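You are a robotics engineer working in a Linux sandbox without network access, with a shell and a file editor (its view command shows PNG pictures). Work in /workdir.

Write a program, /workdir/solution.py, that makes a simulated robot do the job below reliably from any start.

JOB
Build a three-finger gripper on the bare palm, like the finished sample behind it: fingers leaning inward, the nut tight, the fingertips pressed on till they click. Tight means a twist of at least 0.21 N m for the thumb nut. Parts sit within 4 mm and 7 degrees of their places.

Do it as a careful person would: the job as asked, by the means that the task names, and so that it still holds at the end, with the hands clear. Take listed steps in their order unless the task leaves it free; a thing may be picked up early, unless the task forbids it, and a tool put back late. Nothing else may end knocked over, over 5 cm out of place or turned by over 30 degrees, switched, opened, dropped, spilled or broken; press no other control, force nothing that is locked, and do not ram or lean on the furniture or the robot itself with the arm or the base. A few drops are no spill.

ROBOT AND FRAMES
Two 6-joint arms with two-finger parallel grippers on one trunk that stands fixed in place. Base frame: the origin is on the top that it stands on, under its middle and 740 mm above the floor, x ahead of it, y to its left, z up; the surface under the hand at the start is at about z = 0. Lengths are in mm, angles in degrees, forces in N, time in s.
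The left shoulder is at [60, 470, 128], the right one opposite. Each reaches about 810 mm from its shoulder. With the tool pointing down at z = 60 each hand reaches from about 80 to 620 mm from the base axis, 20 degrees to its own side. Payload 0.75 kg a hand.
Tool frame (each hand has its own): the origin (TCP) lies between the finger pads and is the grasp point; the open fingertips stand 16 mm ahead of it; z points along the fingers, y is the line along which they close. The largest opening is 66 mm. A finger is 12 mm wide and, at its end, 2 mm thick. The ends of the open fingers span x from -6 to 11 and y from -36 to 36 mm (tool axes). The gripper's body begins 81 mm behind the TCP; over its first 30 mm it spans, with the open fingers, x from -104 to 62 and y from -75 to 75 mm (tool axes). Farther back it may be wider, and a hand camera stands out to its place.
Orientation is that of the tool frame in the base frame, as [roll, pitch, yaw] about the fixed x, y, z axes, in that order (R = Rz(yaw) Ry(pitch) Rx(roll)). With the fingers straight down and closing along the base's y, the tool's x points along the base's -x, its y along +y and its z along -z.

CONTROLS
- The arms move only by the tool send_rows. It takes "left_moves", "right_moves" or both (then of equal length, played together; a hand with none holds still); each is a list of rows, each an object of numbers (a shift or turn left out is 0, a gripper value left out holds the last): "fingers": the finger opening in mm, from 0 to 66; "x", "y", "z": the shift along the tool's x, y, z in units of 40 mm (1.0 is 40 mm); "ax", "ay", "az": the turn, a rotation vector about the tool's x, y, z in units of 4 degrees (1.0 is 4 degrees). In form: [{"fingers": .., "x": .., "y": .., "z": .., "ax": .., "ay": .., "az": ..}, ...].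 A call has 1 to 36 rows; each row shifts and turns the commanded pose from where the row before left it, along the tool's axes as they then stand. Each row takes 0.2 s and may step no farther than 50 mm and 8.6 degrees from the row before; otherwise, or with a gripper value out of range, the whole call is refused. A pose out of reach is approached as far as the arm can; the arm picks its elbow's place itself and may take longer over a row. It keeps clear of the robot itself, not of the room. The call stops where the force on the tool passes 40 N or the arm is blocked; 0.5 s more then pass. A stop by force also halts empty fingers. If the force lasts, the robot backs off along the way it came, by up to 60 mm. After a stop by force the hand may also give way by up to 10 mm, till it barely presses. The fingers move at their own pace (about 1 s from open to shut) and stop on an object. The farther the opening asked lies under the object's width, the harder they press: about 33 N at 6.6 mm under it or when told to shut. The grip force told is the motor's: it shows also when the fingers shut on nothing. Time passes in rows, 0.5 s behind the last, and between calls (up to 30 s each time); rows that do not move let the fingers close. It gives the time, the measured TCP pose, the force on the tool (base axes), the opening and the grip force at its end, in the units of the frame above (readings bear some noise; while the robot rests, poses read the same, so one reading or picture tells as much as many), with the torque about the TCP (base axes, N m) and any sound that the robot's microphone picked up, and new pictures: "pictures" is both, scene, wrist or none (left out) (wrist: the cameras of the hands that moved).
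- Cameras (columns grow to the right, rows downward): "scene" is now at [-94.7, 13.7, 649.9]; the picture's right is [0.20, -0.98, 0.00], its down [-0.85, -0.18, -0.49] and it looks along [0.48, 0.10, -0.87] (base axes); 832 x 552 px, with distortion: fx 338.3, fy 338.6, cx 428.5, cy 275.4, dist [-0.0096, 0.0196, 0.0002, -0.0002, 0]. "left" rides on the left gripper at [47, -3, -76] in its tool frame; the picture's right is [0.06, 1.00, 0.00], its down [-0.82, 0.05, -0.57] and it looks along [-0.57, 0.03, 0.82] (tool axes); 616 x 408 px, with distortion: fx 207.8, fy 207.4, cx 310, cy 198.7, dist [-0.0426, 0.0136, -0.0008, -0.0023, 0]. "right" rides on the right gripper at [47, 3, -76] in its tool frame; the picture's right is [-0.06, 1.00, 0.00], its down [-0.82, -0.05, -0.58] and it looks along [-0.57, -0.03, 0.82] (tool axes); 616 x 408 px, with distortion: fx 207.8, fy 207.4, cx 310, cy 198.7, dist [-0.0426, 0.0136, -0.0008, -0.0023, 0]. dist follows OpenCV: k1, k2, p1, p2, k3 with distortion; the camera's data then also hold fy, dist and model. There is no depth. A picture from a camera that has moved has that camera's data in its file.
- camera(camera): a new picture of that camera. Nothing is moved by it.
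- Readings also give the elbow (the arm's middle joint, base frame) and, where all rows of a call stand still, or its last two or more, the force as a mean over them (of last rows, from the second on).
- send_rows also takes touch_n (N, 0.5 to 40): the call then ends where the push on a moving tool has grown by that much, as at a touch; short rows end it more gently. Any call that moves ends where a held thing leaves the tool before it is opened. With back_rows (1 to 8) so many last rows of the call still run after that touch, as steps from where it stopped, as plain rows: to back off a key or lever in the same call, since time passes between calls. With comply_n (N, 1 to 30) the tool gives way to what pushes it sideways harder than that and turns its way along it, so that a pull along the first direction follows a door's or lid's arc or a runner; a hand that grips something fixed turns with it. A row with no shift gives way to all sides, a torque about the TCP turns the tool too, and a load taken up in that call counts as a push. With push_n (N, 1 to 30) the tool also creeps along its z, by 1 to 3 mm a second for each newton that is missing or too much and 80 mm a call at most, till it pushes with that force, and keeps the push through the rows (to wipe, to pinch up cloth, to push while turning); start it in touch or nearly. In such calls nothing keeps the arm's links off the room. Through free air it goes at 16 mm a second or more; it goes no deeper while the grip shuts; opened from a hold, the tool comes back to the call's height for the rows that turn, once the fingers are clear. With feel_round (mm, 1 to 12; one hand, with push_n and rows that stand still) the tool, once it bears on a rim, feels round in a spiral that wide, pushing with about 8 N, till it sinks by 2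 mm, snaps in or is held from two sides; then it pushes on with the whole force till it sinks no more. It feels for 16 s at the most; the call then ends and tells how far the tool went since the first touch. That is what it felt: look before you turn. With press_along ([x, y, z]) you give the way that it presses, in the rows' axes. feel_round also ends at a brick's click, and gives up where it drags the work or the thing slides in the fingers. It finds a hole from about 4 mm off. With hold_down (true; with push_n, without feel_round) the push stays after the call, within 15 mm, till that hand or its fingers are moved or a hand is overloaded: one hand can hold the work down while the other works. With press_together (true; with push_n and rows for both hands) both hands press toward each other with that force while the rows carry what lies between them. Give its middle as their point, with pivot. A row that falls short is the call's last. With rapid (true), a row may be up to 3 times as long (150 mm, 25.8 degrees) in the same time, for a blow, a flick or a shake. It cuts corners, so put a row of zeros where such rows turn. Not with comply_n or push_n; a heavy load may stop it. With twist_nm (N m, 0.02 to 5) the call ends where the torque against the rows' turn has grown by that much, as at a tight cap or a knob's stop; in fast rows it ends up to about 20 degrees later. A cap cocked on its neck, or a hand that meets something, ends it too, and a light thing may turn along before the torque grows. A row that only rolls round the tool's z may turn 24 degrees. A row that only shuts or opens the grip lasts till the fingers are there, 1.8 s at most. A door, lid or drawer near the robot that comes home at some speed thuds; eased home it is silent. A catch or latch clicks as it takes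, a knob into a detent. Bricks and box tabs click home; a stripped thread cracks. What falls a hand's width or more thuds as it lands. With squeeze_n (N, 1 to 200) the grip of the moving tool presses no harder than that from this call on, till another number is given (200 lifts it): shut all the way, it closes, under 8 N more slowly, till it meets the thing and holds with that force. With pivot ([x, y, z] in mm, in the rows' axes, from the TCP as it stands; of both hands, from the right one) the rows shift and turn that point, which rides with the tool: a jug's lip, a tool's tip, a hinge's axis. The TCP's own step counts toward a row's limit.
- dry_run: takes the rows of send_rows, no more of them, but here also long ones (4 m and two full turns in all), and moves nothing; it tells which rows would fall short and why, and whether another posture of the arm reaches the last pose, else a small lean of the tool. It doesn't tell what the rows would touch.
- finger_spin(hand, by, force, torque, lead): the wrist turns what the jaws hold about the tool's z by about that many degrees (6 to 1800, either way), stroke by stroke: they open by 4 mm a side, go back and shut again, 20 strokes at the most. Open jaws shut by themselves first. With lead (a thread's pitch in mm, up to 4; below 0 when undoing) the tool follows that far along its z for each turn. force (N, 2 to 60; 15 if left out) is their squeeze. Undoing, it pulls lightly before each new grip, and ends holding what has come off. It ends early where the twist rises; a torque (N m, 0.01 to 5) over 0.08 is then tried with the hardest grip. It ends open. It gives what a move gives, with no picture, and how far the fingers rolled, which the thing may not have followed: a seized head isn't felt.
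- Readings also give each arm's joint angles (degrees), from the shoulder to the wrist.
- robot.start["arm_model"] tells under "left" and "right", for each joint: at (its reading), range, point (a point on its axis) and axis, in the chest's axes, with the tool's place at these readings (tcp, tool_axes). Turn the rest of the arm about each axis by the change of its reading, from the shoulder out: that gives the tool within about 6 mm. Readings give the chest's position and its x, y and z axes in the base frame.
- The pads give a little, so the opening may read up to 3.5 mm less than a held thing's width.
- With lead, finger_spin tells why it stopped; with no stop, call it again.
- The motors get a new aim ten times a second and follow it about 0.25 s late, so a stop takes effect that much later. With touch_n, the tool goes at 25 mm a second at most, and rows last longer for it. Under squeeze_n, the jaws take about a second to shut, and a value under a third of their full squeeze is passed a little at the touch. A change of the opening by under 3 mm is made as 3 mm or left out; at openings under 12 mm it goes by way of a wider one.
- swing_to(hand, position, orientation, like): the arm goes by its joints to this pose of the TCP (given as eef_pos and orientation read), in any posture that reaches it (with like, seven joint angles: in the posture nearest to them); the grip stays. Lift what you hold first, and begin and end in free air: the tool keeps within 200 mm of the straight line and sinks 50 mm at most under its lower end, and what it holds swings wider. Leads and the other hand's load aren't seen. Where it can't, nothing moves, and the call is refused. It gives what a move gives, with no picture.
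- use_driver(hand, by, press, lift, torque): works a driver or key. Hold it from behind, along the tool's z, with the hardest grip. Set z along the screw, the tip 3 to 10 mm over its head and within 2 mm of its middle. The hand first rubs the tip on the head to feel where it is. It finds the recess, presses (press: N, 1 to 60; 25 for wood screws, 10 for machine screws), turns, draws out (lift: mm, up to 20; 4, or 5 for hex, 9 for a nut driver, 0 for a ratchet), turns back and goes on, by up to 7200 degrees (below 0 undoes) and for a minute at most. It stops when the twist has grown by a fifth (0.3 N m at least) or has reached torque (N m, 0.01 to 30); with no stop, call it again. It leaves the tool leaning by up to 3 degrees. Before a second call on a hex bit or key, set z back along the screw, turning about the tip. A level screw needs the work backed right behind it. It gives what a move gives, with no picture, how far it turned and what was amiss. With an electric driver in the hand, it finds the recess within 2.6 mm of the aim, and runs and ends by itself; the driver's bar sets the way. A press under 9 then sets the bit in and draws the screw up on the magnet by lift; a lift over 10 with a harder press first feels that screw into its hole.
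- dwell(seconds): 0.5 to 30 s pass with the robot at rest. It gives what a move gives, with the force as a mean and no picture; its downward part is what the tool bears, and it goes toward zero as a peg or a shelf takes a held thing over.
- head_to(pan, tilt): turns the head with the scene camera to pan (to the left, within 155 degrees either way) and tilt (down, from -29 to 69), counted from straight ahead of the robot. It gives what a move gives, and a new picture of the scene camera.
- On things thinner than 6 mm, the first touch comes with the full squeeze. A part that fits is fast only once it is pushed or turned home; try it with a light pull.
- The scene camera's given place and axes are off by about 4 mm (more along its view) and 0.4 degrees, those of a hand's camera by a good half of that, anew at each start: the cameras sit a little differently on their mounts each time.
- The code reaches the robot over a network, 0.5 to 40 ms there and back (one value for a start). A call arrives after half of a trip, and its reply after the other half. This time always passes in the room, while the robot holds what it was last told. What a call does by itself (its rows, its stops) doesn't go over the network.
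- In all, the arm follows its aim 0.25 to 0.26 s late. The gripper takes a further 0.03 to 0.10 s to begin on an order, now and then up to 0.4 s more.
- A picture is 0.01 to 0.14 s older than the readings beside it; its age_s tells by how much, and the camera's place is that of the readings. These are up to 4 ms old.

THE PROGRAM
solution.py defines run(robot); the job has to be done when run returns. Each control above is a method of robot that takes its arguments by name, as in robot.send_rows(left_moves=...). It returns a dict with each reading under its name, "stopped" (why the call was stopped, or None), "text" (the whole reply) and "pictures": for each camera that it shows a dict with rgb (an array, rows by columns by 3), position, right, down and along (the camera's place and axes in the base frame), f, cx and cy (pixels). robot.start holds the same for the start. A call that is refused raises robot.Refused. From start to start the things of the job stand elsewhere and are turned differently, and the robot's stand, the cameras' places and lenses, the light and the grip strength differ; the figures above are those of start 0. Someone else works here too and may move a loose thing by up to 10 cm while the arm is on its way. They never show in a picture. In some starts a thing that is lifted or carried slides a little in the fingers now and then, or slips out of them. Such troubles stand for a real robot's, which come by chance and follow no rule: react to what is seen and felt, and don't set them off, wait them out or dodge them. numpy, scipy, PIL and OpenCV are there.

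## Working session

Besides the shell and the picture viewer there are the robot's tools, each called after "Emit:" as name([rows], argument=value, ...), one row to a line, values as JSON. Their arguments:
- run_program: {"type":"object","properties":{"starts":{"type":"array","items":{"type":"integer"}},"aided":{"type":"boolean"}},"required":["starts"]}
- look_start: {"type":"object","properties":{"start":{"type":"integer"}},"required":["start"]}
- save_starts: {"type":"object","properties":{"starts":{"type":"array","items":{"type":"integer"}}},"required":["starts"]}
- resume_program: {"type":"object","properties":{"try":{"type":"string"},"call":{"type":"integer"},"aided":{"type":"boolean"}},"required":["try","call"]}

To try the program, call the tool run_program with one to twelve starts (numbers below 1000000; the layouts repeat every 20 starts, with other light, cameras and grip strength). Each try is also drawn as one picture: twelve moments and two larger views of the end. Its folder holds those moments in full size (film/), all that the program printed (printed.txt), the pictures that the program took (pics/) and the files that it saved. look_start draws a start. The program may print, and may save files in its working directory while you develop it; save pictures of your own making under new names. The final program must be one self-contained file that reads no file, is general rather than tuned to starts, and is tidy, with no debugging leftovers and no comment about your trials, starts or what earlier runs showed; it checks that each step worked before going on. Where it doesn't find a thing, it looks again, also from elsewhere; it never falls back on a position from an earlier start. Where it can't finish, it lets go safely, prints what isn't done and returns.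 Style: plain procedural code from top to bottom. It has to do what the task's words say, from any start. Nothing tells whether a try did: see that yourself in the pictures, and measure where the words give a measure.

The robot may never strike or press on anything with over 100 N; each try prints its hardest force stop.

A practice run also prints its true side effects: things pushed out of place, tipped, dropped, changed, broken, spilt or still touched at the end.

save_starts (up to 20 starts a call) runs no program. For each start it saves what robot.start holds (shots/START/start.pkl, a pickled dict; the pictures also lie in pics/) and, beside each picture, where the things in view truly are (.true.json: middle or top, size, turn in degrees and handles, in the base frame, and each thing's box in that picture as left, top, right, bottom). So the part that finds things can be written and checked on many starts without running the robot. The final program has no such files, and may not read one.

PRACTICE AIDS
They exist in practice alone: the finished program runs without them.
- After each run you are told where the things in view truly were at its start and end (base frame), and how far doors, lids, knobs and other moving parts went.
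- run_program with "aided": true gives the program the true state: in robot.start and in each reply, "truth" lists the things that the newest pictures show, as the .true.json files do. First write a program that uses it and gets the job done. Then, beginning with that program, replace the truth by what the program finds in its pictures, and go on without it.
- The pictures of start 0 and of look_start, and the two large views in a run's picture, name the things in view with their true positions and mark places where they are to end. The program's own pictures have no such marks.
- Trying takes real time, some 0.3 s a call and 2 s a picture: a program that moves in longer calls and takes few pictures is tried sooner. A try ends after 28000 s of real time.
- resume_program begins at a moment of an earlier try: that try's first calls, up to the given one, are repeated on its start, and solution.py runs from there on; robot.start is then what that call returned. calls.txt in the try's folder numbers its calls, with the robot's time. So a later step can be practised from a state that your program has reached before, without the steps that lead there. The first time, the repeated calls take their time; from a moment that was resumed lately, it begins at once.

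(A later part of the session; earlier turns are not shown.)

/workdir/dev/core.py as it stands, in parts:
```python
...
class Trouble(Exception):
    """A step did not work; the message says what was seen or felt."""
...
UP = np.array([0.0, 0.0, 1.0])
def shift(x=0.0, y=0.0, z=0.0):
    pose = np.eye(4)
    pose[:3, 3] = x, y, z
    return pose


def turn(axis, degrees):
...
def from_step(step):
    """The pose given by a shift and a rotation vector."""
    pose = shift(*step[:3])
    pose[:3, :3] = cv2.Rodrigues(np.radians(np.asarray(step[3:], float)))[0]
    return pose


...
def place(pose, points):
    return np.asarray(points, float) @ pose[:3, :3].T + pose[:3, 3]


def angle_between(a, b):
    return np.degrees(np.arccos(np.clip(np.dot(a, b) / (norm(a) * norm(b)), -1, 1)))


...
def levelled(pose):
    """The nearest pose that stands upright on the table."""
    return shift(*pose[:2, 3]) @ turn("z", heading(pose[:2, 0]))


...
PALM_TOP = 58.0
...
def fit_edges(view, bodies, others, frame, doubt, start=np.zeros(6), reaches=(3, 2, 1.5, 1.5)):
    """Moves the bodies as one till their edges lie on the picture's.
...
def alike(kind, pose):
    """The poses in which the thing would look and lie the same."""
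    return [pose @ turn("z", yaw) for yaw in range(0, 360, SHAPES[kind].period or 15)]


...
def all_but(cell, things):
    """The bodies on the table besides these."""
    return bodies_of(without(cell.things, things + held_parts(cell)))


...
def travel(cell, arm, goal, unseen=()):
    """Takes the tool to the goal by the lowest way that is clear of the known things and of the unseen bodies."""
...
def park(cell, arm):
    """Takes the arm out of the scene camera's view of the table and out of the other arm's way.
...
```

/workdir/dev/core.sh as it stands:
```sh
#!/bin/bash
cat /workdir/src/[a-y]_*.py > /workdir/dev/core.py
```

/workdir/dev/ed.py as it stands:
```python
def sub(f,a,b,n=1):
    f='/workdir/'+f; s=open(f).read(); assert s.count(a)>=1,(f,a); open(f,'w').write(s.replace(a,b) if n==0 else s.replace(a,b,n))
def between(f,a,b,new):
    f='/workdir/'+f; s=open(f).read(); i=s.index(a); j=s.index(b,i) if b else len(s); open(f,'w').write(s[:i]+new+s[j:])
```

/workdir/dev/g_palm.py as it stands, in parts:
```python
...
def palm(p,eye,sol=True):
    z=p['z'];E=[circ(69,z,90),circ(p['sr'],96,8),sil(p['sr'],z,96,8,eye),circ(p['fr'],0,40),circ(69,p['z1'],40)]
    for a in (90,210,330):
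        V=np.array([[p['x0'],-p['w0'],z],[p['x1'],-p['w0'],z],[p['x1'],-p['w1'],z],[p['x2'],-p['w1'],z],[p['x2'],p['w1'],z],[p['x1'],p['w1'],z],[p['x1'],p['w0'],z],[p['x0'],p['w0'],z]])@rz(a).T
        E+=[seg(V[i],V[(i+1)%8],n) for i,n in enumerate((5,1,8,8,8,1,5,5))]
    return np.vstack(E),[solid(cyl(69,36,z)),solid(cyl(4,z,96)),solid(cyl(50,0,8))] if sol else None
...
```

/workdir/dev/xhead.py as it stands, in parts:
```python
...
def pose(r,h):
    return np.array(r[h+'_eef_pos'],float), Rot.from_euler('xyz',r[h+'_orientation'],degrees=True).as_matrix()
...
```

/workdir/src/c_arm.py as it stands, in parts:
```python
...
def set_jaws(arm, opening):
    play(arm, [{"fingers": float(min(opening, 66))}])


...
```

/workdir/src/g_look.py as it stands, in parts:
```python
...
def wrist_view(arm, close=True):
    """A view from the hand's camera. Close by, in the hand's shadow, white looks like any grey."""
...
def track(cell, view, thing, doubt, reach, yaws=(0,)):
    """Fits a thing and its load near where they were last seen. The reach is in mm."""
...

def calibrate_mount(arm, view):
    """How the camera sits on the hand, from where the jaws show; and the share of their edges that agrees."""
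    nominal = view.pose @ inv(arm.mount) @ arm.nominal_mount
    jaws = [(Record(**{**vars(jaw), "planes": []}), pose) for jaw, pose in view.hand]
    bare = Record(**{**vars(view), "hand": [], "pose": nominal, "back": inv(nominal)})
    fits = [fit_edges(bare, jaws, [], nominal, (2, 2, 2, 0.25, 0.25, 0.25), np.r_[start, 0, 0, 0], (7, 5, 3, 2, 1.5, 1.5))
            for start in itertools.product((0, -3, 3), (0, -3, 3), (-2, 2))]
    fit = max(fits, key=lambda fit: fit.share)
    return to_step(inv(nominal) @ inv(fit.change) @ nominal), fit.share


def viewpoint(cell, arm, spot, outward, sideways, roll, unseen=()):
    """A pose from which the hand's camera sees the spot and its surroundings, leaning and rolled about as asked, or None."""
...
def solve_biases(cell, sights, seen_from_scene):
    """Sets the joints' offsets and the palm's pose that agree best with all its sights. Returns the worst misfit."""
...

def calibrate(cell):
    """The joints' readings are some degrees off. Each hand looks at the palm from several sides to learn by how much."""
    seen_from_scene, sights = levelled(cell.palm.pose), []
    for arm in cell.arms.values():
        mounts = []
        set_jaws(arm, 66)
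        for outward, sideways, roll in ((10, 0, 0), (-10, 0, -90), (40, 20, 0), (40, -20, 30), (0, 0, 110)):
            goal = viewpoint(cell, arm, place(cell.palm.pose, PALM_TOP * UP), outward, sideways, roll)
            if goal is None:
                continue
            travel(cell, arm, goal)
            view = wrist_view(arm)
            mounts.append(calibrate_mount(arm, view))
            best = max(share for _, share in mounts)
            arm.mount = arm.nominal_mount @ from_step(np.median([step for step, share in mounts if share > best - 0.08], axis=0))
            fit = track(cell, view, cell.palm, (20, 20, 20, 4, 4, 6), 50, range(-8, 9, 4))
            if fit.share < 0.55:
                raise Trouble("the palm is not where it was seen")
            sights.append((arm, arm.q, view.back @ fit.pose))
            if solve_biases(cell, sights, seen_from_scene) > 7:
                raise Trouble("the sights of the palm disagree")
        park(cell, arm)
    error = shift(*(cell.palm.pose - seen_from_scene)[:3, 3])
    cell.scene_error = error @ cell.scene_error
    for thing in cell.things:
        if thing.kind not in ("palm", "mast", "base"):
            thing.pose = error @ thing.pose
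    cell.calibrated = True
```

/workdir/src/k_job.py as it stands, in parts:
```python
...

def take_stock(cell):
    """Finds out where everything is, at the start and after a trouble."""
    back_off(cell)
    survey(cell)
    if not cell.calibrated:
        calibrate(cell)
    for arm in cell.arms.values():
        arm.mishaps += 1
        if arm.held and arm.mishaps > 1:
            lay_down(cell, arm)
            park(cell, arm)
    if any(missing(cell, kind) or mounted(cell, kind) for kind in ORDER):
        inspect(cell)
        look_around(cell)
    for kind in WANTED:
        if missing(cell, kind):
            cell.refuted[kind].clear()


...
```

View /tmp/m.png

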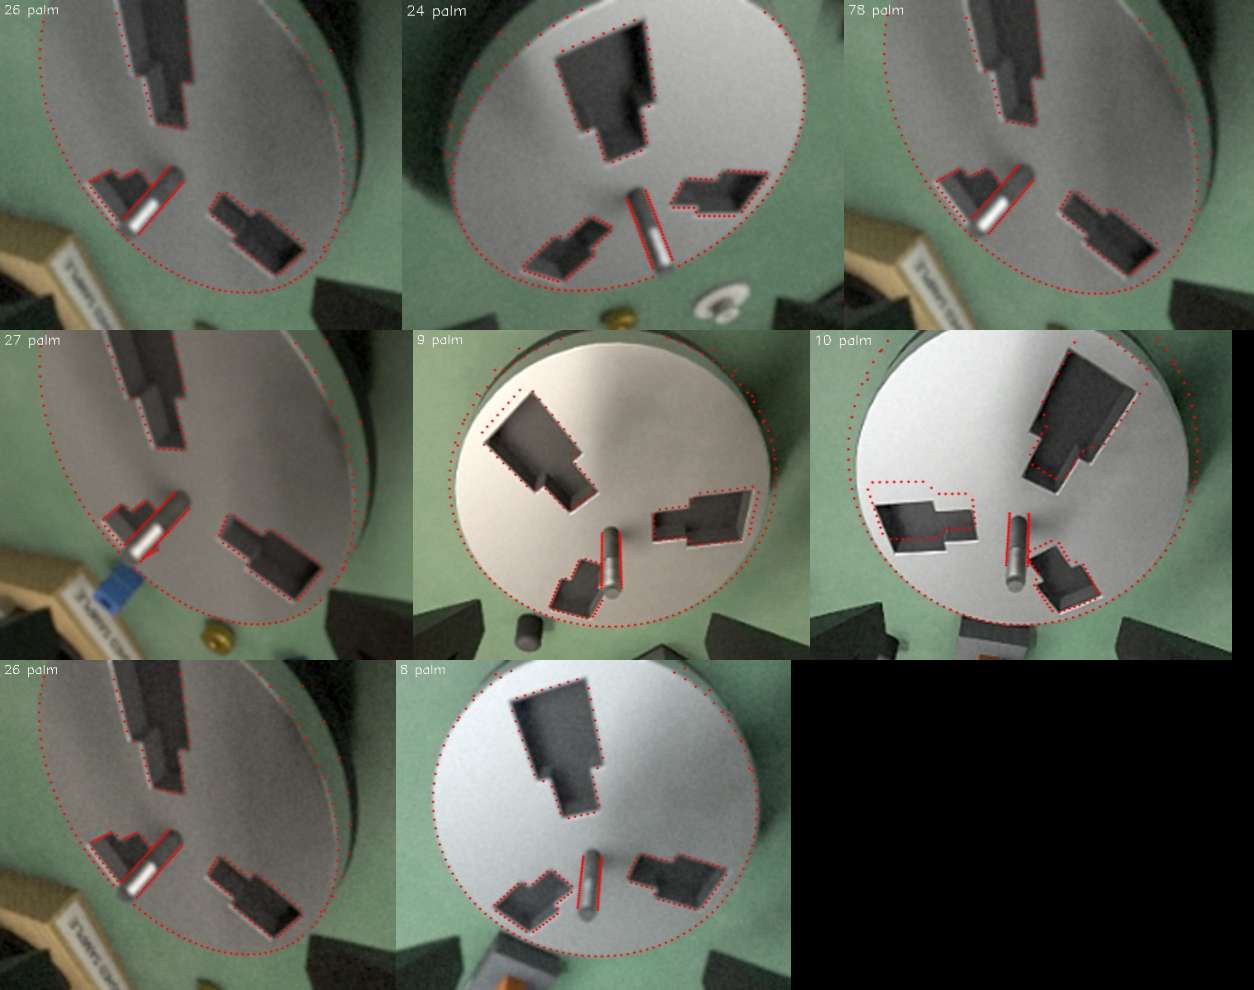

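```bash
cd /workdir && PYTHONPATH=dev python3 - <<'E'
from ed import *
sub('src/g_look.py','''def calibrate_mount(arm, view):''','''# How the hand leans outward and sideways, and rolls, for its sights of the palm.
SIGHTS = [(10, 0, 0), (-10, 0, -90), (40, 20, 0), (40, -20, 30), (0, 0, 110)]


def calibrate_mount(arm, view):''')
between('src/g_look.py','def calibrate(cell):','    error = shift(*(cell.palm.pose','''def sight_palm(cell, view):
    """The palm's pose in the frame of a camera whose own place is known only roughly."""
    rough = track(cell, view, cell.palm, (20, 20, 20, 4, 4, 6), 50, range(-8, 9, 4))
    top, best = shift(*place(rough.pose, PALM_TOP * UP)), rough
    for yaw, reach in itertools.product((0, -15, 15, -30, 30), (12, 24)):
        if best.share < 0.85:
            fit = fit_edges(view, [(cell.palm.shape, rough.pose)], all_but(cell, [cell.palm]), top, (20, 20, 20, 5, 5, 20),
                            [0, 0, 0, 0, 0, yaw], np.geomspace(reach, 1.5, 10))
            fit.pose = fit.change @ rough.pose
            best = fit if fit.share > best.share + 0.03 else best
    if best.share < 0.45:
        raise Trouble("the palm is not where it was seen")
    return view.back @ min(alike("palm", best.pose), key=lambda pose: angle_between(pose[:3, 0], cell.palm.pose[:3, 0]))


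def calibrate(cell, failures):
    """The joints' readings are some degrees off. Each hand looks at the palm from several sides to learn by how much.

    Where that keeps failing, each of the sides is left out in turn.
    """
    seen_from_scene, sights = levelled(cell.palm.pose), []
    ways = SIGHTS if failures < 2 else np.roll(SIGHTS, -failures, axis=0)[1:]
    for arm in cell.arms.values():
        mounts = []
        set_jaws(arm, 66)
        for outward, sideways, roll in ways:
            goal = viewpoint(cell, arm, place(cell.palm.pose, PALM_TOP * UP), outward, sideways, roll)
            if goal is None:
                continue
            travel(cell, arm, goal)
            view = wrist_view(arm)
            mounts.append(calibrate_mount(arm, view))
            best = max(share for _, share in mounts)
            arm.mount = arm.nominal_mount @ from_step(np.median([step for step, share in mounts if share > best - 0.08], axis=0))
            sights.append((arm, arm.q, sight_palm(cell, view)))
            if solve_biases(cell, sights, seen_from_scene) > 7:
                raise Trouble("the sights of the palm disagree")
        park(cell, arm)
''')
sub('src/k_job.py','def take_stock(cell):','def take_stock(cell, troubles):')
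sub('src/k_job.py','        calibrate(cell)','        calibrate(cell, troubles)')
sub('src/k_job.py','                take_stock(cell)','                take_stock(cell, troubles)')
E
dev/core.sh; python3 dev/sum.py runs/037_start219 | cut -c1-500 | tail -8; grep -n "first tip\|track tip\|survey" runs/037_start219/out.txt | sed -E 's/survey stand.*(tip[^;]*;[^;]*;[^;]*)$/survey \1/' | tail -32 | cut -c1-150
```

```text
; 29 knuckle l p0  | | OK; 69 knuckle l p0  !!83 TEST : drop knuckle [115. 255. 95.] [90 inspect] [99 look_around]; 99 knuckle l p0  | OK; 128 knuckle l p0  | OK
; 157 plate l p0  | 1(19N) OK; 190 nut l p0  !!202 TEST : drop nut [291. 395. 95.] [209 inspect] [218 look_around]; 218 nut l p0  !!221 approach : replan
; 221 nut l p165 RELAY 180>105  !!232 seize : the left arm stopped in row 1 (left hand): the force [237 inspect] [246 look_around] !!246 plan : nothing [246 shove] !!251 shove : the nut had to be pushed clear [256 inspect] [265 look_around]
; 265 nut l p0  !!268 approach : replan; 268 nut l p165 RELAY 180>105  [290 examine]; 295 nut l p0  | OK h8.38 s s s h5.33 s s s h2.66 s ~0.16 ~0.20 ~0.29 ~0.29 ~0.21 ~0.23 ~0.31 ~0.36 T h1.2
; 447 finger l p-15  !!461 TEST : drop finger [390. 110. 178.] [471 inspect] [480 look_around]; 480 finger r p30  | -1/1.9(13N) OK; 510 finger l p0  | -0(17N) OK
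; 541 finger r p30  | OK; 572 tip l p0  !!585 TEST : drop tip [237. -13. 120.] <heard: thud> [594 inspect] [603 look_around] [603 examine] !!606 first_look : the tip is not where it was seen [612 inspect] [621 look_around] [621 examine] !!624 first_look : the tip is not where it was seen [629 inspect] [638 look_around] [638 examine] !!641 first_look : the tip is not where it was seen [647 inspect] [656 look_around] [656 examine] !!659 first_look : the tip is not where it was seen [664 inspect] [
; 849 tip l p15  | snap; 882 tip r p0 RELAY ; 900 tip l p0  | 3/1.9(12N) snap -1/0.9(13N); 929 tip r p0 RELAY  !!933 first_look : the tip is not where it was seen
937 END real 2008s clock 1797.8
613:659  track tip share 0.41 amt 18 cover 0.16 [ 12.4  -11.59  -1.8    0.54  -0.08   9.42]
616:664 survey stand 620 274 -0/0; sample* 620 274 -0/0; palm 346 110 0/0; plate* 347 110 0/0; knuckle* 322 152 120/0; knuckle* 395 110 1/0; holder 36
641:676  track tip share 0.11 amt 6 cover 0.00 [29.55 25.33  0.01 -0.01  0.01  7.03]
644:682 survey stand 620 274 -0/0; sample* 620 274 -0/0; palm 346 110 0/0; plate* 347 110 0/0; knuckle* 322 152 120/0; knuckle* 395 110 1/0; holder 36
660:694  track tip share 0.31 amt 12 cover 0.00 [-11.01  -6.55  -6.25   0.08   0.08 -20.02]
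663:699 survey stand 620 274 -0/0; sample* 620 274 -0/0; palm 346 110 0/0; plate* 346 110 0/0; knuckle* 322 152 120/0; knuckle* 395 110 1/0; holder 36
688:711  track tip share 0.18 amt 7 cover 0.00 [23.71  6.8   0.01 -0.   -0.01 -8.22]
691:716 survey stand 620 274 -0/0; sample* 620 274 -0/0; palm 346 110 0/0; plate* 347 110 0/0; knuckle* 322 152 120/0; knuckle* 395 110 1/0; holder 36
707:728  track tip share 0.14 amt 7 cover 0.02 [ 25.19  -1.46   0.    -0.     0.   -14.74]
710:733 survey stand 620 274 -0/0; sample* 620 274 -0/0; palm 346 110 0/0; plate* 347 110 0/0; knuckle* 322 152 120/0; knuckle* 395 110 1/0; holder 36
735:745  track tip share 0.24 amt 11 cover 0.00 [-5.29 17.68  0.   -0.03  0.01 25.7 ]
738:751 survey stand 620 274 -0/0; sample* 620 274 -0/0; palm 347 110 1/0; plate* 347 110 1/0; knuckle* 322 152 121/0; knuckle* 395 111 1/0; holder 36
754:763  track tip share 0.33 amt 13 cover 0.00 [-10.74  -5.7   -6.07  -0.36   1.84  16.88]
757:768 survey stand 620 274 -0/0; sample* 620 274 -0/0; palm 347 110 0/0; plate* 347 110 0/0; knuckle* 322 152 120/0; knuckle* 395 111 1/0; holder 36
782:780  track tip share 0.17 amt 7 cover 0.00 [ 25.84  17.77   0.01   0.    -0.02 -19.59]
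785:787 survey stand 620 274 -0/0; sample* 620 274 -0/0; palm 347 110 0/0; plate* 347 110 0/0; knuckle* 322 152 120/0; knuckle* 395 110 1/0; holder 36
801:799  track tip share 0.16 amt 7 cover 0.00 [ -2.29   0.76  -0.     0.    -0.01 -19.69]
804:804 survey stand 620 274 -0/0; sample* 620 274 -0/0; palm 347 110 0/0; plate* 347 110 0/0; knuckle* 322 152 120/0; knuckle* 395 111 1/0; holder 36
829:816  track tip share 0.19 amt 8 cover 0.00 [-12.41   2.01  -0.     0.    -0.01 -30.37]
832:823 survey stand 620 274 -0/0; sample* 620 274 -0/0; palm 346 110 0/0; plate* 347 110 0/0; knuckle* 322 152 120/0; knuckle* 395 111 1/0; holder 36
848:835  track tip share 0.71 amt 17 cover 0.00 [10.25 -9.94  6.37 -0.82 -1.09 -0.64]
851:840 survey stand 620 274 -0/0; sample* 620 274 -0/0; palm 346 110 0/0; plate* 347 110 0/0; knuckle* 322 152 120/0; knuckle* 395 110 1/0; holder 36
876:853  track tip share 0.61 amt 28 cover 0.61 [ 1.31 -0.15  0.06  0.25  0.06  0.01]
877:853  first tip share 0.44 [ 184. -119.   13.] tilt 0
879:855  track tip share 0.75 amt 41 cover 0.64 [ 0.44 -1.71  0.2   0.12  0.02  0.  ]
909:886  track tip share 1.00 amt 42 cover 0.78 [ 1.48  0.38  0.02 -0.13  0.03 -0.  ]
910:886  first tip share 1.00 [ 269. -217.   13.] tilt 0
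912:888  track tip share 1.00 amt 52 cover 0.79 [-0.11  0.22  0.16 -0.26  0.24 -0.  ]
922:904  track tip share 0.98 amt 44 cover 0.74 [-1.84  3.04  0.08  0.63  0.36 -0.  ]
923:904  first tip share 1.00 [139.   4.  14.] tilt 0
925:906  track tip share 0.94 amt 50 cover 0.74 [ 0.14  0.04  0.35  0.88  0.27 -0.01]
951:933  track tip share 0.08 amt 2 cover 0.00 [ 24.16 -27.13   0.    -0.01  -0.02   0.  ]
```

```bash
cd /workdir && wc -l src/* && cat dev/mk.sh && cat dev/x_trace.py && cat src/k_job.py
```

```text
    70 src/a_base.py
   154 src/b_shapes.py
   196 src/c_arm.py
   251 src/d_vision.py
   183 src/e_search.py
   109 src/f_paths.py
   223 src/g_look.py
    33 src/g_seats.py
   173 src/h_grasps.py
   217 src/i_handle.py
   342 src/j_mount.py
   173 src/k_job.py
  2124 total
#!/bin/bash
# usage: [STATE=runs/x/stateN.pkl] mk.sh files...  (core sources + experiment -> solution.py)
cd /workdir; cat src/[a-y]_*.py "$@" > solution.py
if [ -n "$STATE" ]; then echo "import base64; _STATE = pickle.loads(base64.b64decode('$(base64 -w0 $STATE)'))" >> solution.py; fi
python3 -m py_compile solution.py && wc -l solution.py


# ================= development tracer (not part of the final program)
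import pickle, time, os, sys
np.set_printoptions(suppress=True, precision=2, linewidth=220)
_T = Record(out=None, n=0, depth=0, cell=None, pics=0, last=None, truth=[], keys=0, t0=time.time())
def log(*a):
    if _T.out is None: _T.out = open("out.txt", "w")
    print("%3d" % _T.n + " " * _T.depth, *[round(float(x), 2) if isinstance(x, (float, np.floating)) else x for x in a], file=_T.out, flush=True)
class Spy:
    def __init__(self, robot): self._r = robot; self.start = robot.start; self.Refused = robot.Refused
    def __getattr__(self, name):
        f = getattr(self._r, name)
        def call(**k):
            _T.n += 1
            if _T.n > 1250 or time.time() - _T.t0 > 2500: log("WATCHDOG"); raise SystemExit("watchdog")
            r = f(**k); _T.last = r
            if r.get("pictures"): print(_T.n, file=open("picmap.txt", "a"))
            if r.get("pictures") and r.get("truth"): _T.truth = r["truth"]["things"] if isinstance(r["truth"], dict) else r["truth"]
            if "heard" in r["text"] and not _T.keys: _T.keys = 1; log("keys", [(a, b) for a, b in r.items() if "heard" in a or "sound" in a])
            notes = [l for l in r["text"].split("\n") if l and not any(l.startswith(p) for p in ("left_", "right_", "clock", "chest", "head pan", "truth")) and "picture" not in l.lower()[:12]]
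            notes = [l for l in notes if any(w in l.lower() for w in ("click", "thud", "crack", "sound", "heard", "stop", "slip", "left the", "felt", "roll", "twist", "short"))]
            notes = [l for l in notes if "stops so far" not in l]
            if notes: log("   >>", name, {a: b for a, b in k.items() if "moves" not in a}, " | ".join(notes)[:500])
            return r
        return call
_KIND = {'gripper palm': 'palm', 'clamp plate': 'plate', 'knuckle': 'knuckle', 'gripper finger': 'finger', 'thumb nut': 'nut', 'rubber fingertip': 'tip', 'finger holder': 'holder'}
_MID = {'palm': (0, 0, 48), 'plate': (0, 0, 11), 'knuckle': (-8, 0, 19), 'finger': (-3.5, 0, 49), 'nut': (0, 0, 7.5), 'tip': (0, 0, 13.5), 'holder': (0, 0, 12)}
def true_of(thing):
    m = place(thing.pose, _MID[thing.kind])
    c = [t for t in _T.truth if _KIND.get(t["name"]) == thing.kind]
    return min(c, key=lambda t: norm(np.array(t["centre"]) - m)) if c else None
def err_of(thing):
    t = true_of(thing)
    return place(thing.pose, _MID[thing.kind]) - t["centre"] if t else np.full(3, np.nan)
def _snap(view, groups, others, name):
    U = [project(view, visible_edges(view, b, others)[:, :3]) for b in groups]
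    A = np.vstack(U + [project(view, place(b[0][1], b[0][0].corners)) for b in groups])
    x0, y0 = np.clip(A.min(0) - 20, 0, view.size - 40).astype(int); x1, y1 = np.clip(A.max(0) + 20, 40, view.size).astype(int)
    x1, y1 = max(x1, x0 + 40), max(y1, y0 + 40)
    s = 480 / max(x1 - x0, y1 - y0)
    im = cv2.resize((255 * (view.rgb[y0:y1, x0:x1, ::-1] / 255.) ** 0.75).astype(np.uint8), None, fx=s, fy=s, interpolation=cv2.INTER_CUBIC)
    for u, col in zip(U, itertools.cycle([(0, 0, 255), (0, 255, 255)])):
        for p in u: cv2.circle(im, tuple(np.round(((p - [x0, y0] + 0.5) * s - 0.5) * 8).astype(int)), 7, col, -1, cv2.LINE_AA, 3)
    cv2.putText(im, "%d %s" % (_T.n, name), (4, 16), 0, 0.5, (255, 255, 255), 1)
    _T.pics += 1
    cv2.imwrite("f%03d_%03d_%s.jpg" % (_T.n, _T.pics, name), im)
def _wrap(name, after=None, before=None, quiet=False):
    f = globals()[name]
    def g(*a, **k):
        pre = before(*a, **k) if before else None
        if not quiet: _T.depth += 1
        try:
            r = f(*a, **k)
        except Trouble as e:
            if not getattr(e, "seen", 0): log("TROUBLE in", name, ":", e); e.seen = 1
            raise
        finally:
            if not quiet: _T.depth -= 1
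        if after: after(r, pre, *a, **k)
        return r
    globals()[name] = g
def _state(cell):
    arms = {s: {k: v for k, v in vars(a).items() if k not in ("robot", "held", "grasp")} for s, a in cell.arms.items()}
    idx = lambda t: next((i for i, o in enumerate(cell.things) if o is t), None)
    for s, a in cell.arms.items():
        arms[s]["held"] = idx(a.held); arms[s]["grasp"] = a.grasp
    return dict(n=_T.n, arms=arms, things=[(t.kind, t.pose, idx(t.on)) for t in cell.things], fast=[t.fast for t in cell.things], scene_error=cell.scene_error,
                extra={k: v for k, v in vars(cell).items() if k not in ("robot", "arms", "things", "palm", "scene_error")})
def checkpoint(cell): pickle.dump(_state(cell), open("state%03d.pkl" % _T.n, "wb"))
def restore(robot, st):
    cell = Record(robot=robot, scene_error=st["scene_error"], **st["extra"]); _T.n = st["n"]
    cell.things = [make_thing(k, p) for k, p, _ in st["things"]]
    for t, (_, _, on) in zip(cell.things, st["things"]): t.on = None if on is None else cell.things[on]
    cell.arms = {s: Record(robot=robot, **a) for s, a in st["arms"].items()}
    for a in cell.arms.values(): a.held = None if a.held is None else cell.things[a.held]
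    for t, f in zip(cell.things, st["fast"]): t.fast = f
    cell.palm = of_kind(cell, "palm")[0]; _T.cell = cell
    return cell
def _tr(r, pre, cell, view, thing, doubt, reach, yaws=(0,)):
    if view.size[0] > 700 and r.share > 0.5: return
    log("track", thing.kind, "share %.2f amt %.0f cover %.2f" % (r.share, r.amount, r.cover), np.r_[(r.pose - thing.pose)[:3, 3], to_step(r.change)[3:]])
    g = with_load(cell, thing); _snap(view, [moved(bodies_of(g), r.change)], all_but(cell, g), thing.kind)
_wrap("track", _tr, quiet=True)
def _sg(r, pre, arm, view):
    v = Record(**{**vars(view), "hand": view.hand[:2]}); b = [(arm.held.shape, arm.held.pose)]
    f = fit_edges(v, b, [], arm.held.pose, [1e-3] * 6, reaches=(1.5,))
    log("grip", "share %.2f amt %.0f" % (f.share, f.amount), "change", to_step(arm.grip @ inv(pre))[[0, 2, 4]], "vs plan", to_step(arm.grip @ arm.grasp.pose), "open", arm.opening); _snap(v, [b], [], "grip")
_wrap("see_grip", _sg, lambda arm, view: arm.grip, quiet=True)
def _sb(r, pre, cell, carry, *a):
    if _T.truth:
        R = tool_pose(carry.arm)[:3, :3].T
        log("relerr", carry.seat.kind, R @ (err_of(carry.arm.held) - err_of(carry.seat.host)), "host", R @ err_of(carry.seat.host))
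_wrap("see_both", _sb, quiet=True)
_wrap("see_nut", lambda r, pre, cell, arm, nut: log("nut height", r, "palm", cell.palm.pose[:2, 3], heading(cell.palm.pose[:2, 0]), true_of(nut) and true_of(nut)["centre"]), quiet=True)
_wrap("roll", lambda r, pre, arm, d: log("roll", round(d), "twist", "%.3f" % arm.twist, "q6", arm.q[5], "open", arm.opening, "F", arm.force, "off", (tool_pose(arm) - over_stud(_T.cell, arm, 0))[:3, 3]), quiet=True)
_wrap("calibrate_mount", lambda r, pre, arm, view: log("mount", *r), quiet=True)
_wrap("make_cell", lambda r, pre, robot: setattr(_T, "cell", r), quiet=True)
_wrap("stroke", lambda r, pre, cell, arm, h, tw: log("STROKE", h, "TIGHT" if is_tight(tw) else ""))
def _nd(r, pre, arm, goal, point): sys._getframe(2).f_code.co_name == "lower" or log("nudge", pre, "->", miss_of(arm, goal, point), "F", arm.force)
_wrap("nudge", _nd, lambda arm, goal, point: miss_of(arm, goal, point)[:3], quiet=True)
_wrap("solve_biases", lambda r, pre, cell, *a: log("misfit", r, np.r_[cell.arms["left"].bias, cell.arms["right"].bias]), quiet=True)
def _pl(r, pre, cell, things, seats):
    if r.cost == np.inf: return log("TROUBLE in plan : nothing")
    log("plan", r.thing.kind, r.side, "pitch", r.grasp.pitch, "w", r.grasp.width, "cost", r.cost, "from", r.start[:3, 3], "to", r.end[:3, 3], "seat" if r.seat else "RELAY", "tilt %.0f>%.0f" % (angle_between(r.start[:3, 2], UP), angle_between(r.end[:3, 2], UP)), "%.1fs" % (time.process_time() - pre), "real %.0fs" % (time.time() - _T.t0))
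_wrap("plan", _pl, lambda cell, *a: (checkpoint(cell), time.process_time())[1])
def _sv(r, pre, cell): log("survey", "; ".join("%s%s %.0f %.0f %.0f/%.0f" % (t.kind, "*" if t.on else "", *t.pose[:2, 3], heading(t.pose[:2, 0]), angle_between(t.pose[:3, 2], UP)) for t in cell.things[3:]))
_wrap("survey", _sv)
def _fs(r, pre, cell, view, thing, seat):
    log("seatfit", thing.kind, "share %.2f cover %.2f" % (r.share, r.cover), r.off, r.sits); _snap(view, [[(thing.shape, r.pose)]], all_but(cell, [thing]), "seat")
_wrap("fit_seat", _fs, quiet=True)
def _cs(r, pre, cell, arm, thing, seat): log("SEATED", thing.kind, true_of(thing) and (true_of(thing)["centre"], true_of(thing)["tilt"]))
_wrap("check_seated", _cs)
_wrap("lower", lambda r, pre, carry, h: log("lower", round(h, 1), "at", offset_from_seat(carry), "rot", miss_of(carry.arm, over_seat(carry, 0), np.zeros(3))[3:], "F", carry.arm.force), quiet=True)
for _n in ("pick", "mount", "put_down", "calibrate", "line_up", "let_go", "tighten", "press_home", "back_off", "inspect", "look_around", "examine", "shove"):
    if _n in globals(): _wrap(_n, before=(lambda n: lambda *a, **k: log(n))(_n))
_wrap("travel", quiet=True)
def _fl(r, pre, cell, arm, thing):
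    v = _T.view; f = fit_edges(v, bodies_of([thing]), all_but(cell, [thing]), thing.pose, [1e-3] * 6, reaches=(1.5,))
    log("first", thing.kind, "share %.2f" % f.share, middle_of(thing).round(), "tilt %.0f" % angle_between(thing.pose[:3, 2], UP))
    if not thing.on and thing.pose[2, 2] < 0.95 or pre[2, 2] < 0.95: _snap(v, [bodies_of([thing])], all_but(cell, [thing]), "first")
_wrap("first_look", _fl, lambda cell, arm, thing: thing.pose, quiet=True)
_wrap("wrist_view", lambda r, pre, *a, **k: setattr(_T, "view", r), quiet=True)
_wrap("approach", lambda r, pre, *a: r or log("TROUBLE in approach : replan"))
_SENDS = []
def _sd(r, pre, arm, aims, **o):
    _SENDS.append(dict(n=_T.n, side=arm.side, q0=pre[0], a0=pre[1], aims=[joints(arm, a) for a in aims], q1=arm.q, F=arm.force, held=arm.held and arm.held.kind, o=o))
_wrap("send", _sd, lambda arm, aims, **o: (arm.q, joints(arm, arm.aim)), quiet=True)
_run = run
def run(robot):
    try: _run(Spy(robot))
    finally: pickle.dump(_SENDS, open("sends.pkl", "wb")); log("END real %.0fs" % (time.time() - _T.t0), "clock", _T.last and _T.last.get("clock"))
def _tt(cell, seat): return [(t["name"][-6:], t["centre"], t["tilt"]) for t in _T.truth if t["centre"][2] > 100 and norm(np.array(t["centre"][:2]) - seat_pose(seat)[:2, 3]) < 25]
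_wrap("leave_tip", lambda r, pre, cell, carry, push: log("LEFT TIP fast", carry.thing.fast, "push", push, "click", carry.arm.clicked, _tt(cell, carry.seat)))
_wrap("push_tip", lambda r, pre, carry, rim: log("pushed", *r, "rim", rim), quiet=True)
_wrap("seize", lambda r, pre, arm, thing, grasp: thing.kind == "tip" and log("seized", arm.side, "pitch", grasp.pitch, "y", tool_pose(arm)[:3, 1], "was", thing.squeezed, "open", arm.opening), quiet=True)


# ---------------------------------------------------------------- the job

MOST_STEPS = 70
MOST_TROUBLES = 20


def make_cell(robot):
    cell = Record(robot=robot, arms={side: make_arm(robot, side) for side in ("left", "right")}, scene_error=np.eye(4))
    cell.things = [make_thing("mast", np.eye(4))] + [make_thing("base", shift(*arm.shoulder[:2])) for arm in cell.arms.values()]
    cell.palm, cell.calibrated, cell.refuted = None, False, {kind: [] for kind in WANTED}
    return cell


def carry_one(cell, kind):
    """Mounts one part of that kind, or brings one nearer to being mounted. Fingers that lie need the most room and go first."""
    things = held_parts(cell) or [thing for thing in loose(cell, kind) if kind == "finger" and not thing.on] or loose(cell, kind)
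    if not things:
        raise Trouble(f"no loose {kind} is in sight")
    for thing in without(things, held_parts(cell)):
        if has_fallen(thing) and not thing.examined:
            examine(cell, thing)
            return
    carry = plan(cell, things, open_seats(cell, things[0].kind))
    if carry.cost == np.inf:
        if held_parts(cell):
            raise Trouble(f"the {things[0].kind} can't go on as it is held")
        (shove if things[0].examined else examine)(cell, things[0])
        return
    arm = cell.arms[carry.side]
    clear_for(cell, arm)
    if not arm.held:
        if not approach(cell, carry):
            return
        pick(cell, carry)
    if carry.seat:
        mount(cell, carry)
    else:
        put_down(cell, arm, carry.end)


def next_step(cell):
    """Does the first thing that is not yet done. Returns False when there is none."""
    for kind in ORDER:
        for thing in mounted(cell, kind):
            if kind in ("nut", "tip") and not thing.fast and not held_parts(cell):
                (tighten if kind == "nut" else press_home)(cell, thing)
                return True
        if open_seats(cell, kind):
            carry_one(cell, kind)
            return True
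    return False


def inspect(cell):
    """Looks the gripper over with a hand's camera: what sits in its seats, what is gone, what lies loose on the palm."""
    arm = min(cell.arms.values(), key=lambda arm: norm(arm.shoulder - cell.palm.pose[:3, 3]) + 1000 * bool(arm.held))
    clear_for(cell, arm)
    set_jaws(arm, 66)
    views, lost = [], missing(cell, "finger") or missing(cell, "tip")
    unseen = [(SHAPES["sample"], cell.palm.pose @ shift(z=-40))] if lost and mounted(cell, "nut") else []
    for outward, sideways, roll in ((10, 0, 0), (-10, 0, -90), (0, 0, 110)):
        goal = viewpoint(cell, arm, place(cell.palm.pose, PALM_TOP * UP), outward, sideways, roll, unseen)
        if goal is not None:
            travel(cell, arm, goal, unseen)
            views.append(wrist_view(arm))
            see_host(cell, views[-1], cell.palm)
            views[-1].palm = cell.palm.pose
    for view in views:
        change = cell.palm.pose @ inv(view.palm)
        view.pose, view.back, view.hand = change @ view.pose, view.back @ inv(change), moved(view.hand, change)
    for kind in ORDER if views else ():
        for thing in mounted(cell, kind):
            bare = len(with_load(cell, thing)) == 1 and not (kind in ("knuckle", "plate") and mounted(cell, "nut"))
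            if bare and not (kind == "nut" and thing.fast):
                fits = [fit_seat(cell, view, thing, seat_of(thing)) for view in views]
                thing.fast = thing.fast and any(fit.home for fit in fits)
                if not any(fit.sits for fit in fits):
                    forget(cell, thing)
        for seat in open_seats(cell, kind) if missing(cell, kind) else ():
            thing = make_thing(kind, None)
            fit = max((fit_seat(cell, view, thing, seat) for view in views), key=lambda fit: fit.shows + fit.share)
            if fit.shows and fit.share > 0.55 and missing(cell, kind):
                cell.things.append(thing)
                thing.pose = fit.pose
                if fit.sits:
                    take_as_seated(thing, seat, fit)
        for view in views:
            fits = search(view, kind, cell.things, missing(cell, kind), tops_for(cell, kind)) if missing(cell, kind) else []
            cell.things += [make_thing(kind, fit.pose, views=[view]) for fit in fits if fit.share > 0.5]
    park(cell, arm)


def back_off(cell):
    """Gets both hands away from the work; what is still held stays held."""
    for arm in cell.arms.values():
        play(arm, [{}])
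        if arm.held and abs(arm.opening - arm.grasp.width) > 6:
            forget(cell, arm.held)
            arm.held = None
        if not arm.held and 4 < arm.opening < 38:
            set_jaws(arm, arm.opening + 10)
        if tool_pose(arm)[2, 3] < 230:
            move_joints(arm, [raised(arm, arm.q + arm.bias, 45)], 8)


def take_stock(cell, troubles):
    """Finds out where everything is, at the start and after a trouble."""
    back_off(cell)
    survey(cell)
    if not cell.calibrated:
        calibrate(cell, troubles)
    for arm in cell.arms.values():
        arm.mishaps += 1
        if arm.held and arm.mishaps > 1:
            lay_down(cell, arm)
            park(cell, arm)
    if any(missing(cell, kind) or mounted(cell, kind) for kind in ORDER):
        inspect(cell)
        look_around(cell)
    for kind in WANTED:
        if missing(cell, kind):
            cell.refuted[kind].clear()


def build(cell):
    """Works through the job, taking stock anew after each trouble."""
    troubles, upset = 0, True
    for _ in range(MOST_STEPS):
        try:
            if upset:
                take_stock(cell, troubles)
                upset = False
            if not next_step(cell):
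                inspect(cell)
                if not next_step(cell):
                    return
        except (Trouble, cell.robot.Refused) as trouble:
            print("Trouble:", trouble)
            troubles, upset = troubles + 1, True
            if troubles > MOST_TROUBLES:
                return


def stand_clear(cell):
    """Puts on the table what is still held and takes both hands away."""
    for _ in range(3):
        try:
            back_off(cell)
            for arm in sorted(cell.arms.values(), key=lambda arm: bool(arm.held)):
                if arm.held:
                    lay_down(cell, arm)
                park(cell, arm)
            return
        except (Trouble, cell.robot.Refused) as trouble:
            print("Trouble:", trouble)


def report(cell):
    undone = []
    for kind in ORDER:
        done = [thing for thing in mounted(cell, kind) if thing.fast or kind not in ("nut", "tip")] if cell.palm else []
        if len(done) < WANTED[kind]:
            undone.append(f"{kind} ({len(done)} of {WANTED[kind]} done)")
    print("Not done: " + ", ".join(undone) if undone else "The gripper is built.")


def run(robot):
    cell = make_cell(robot)
    build(cell)
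    stand_clear(cell)
    report(cell)
```

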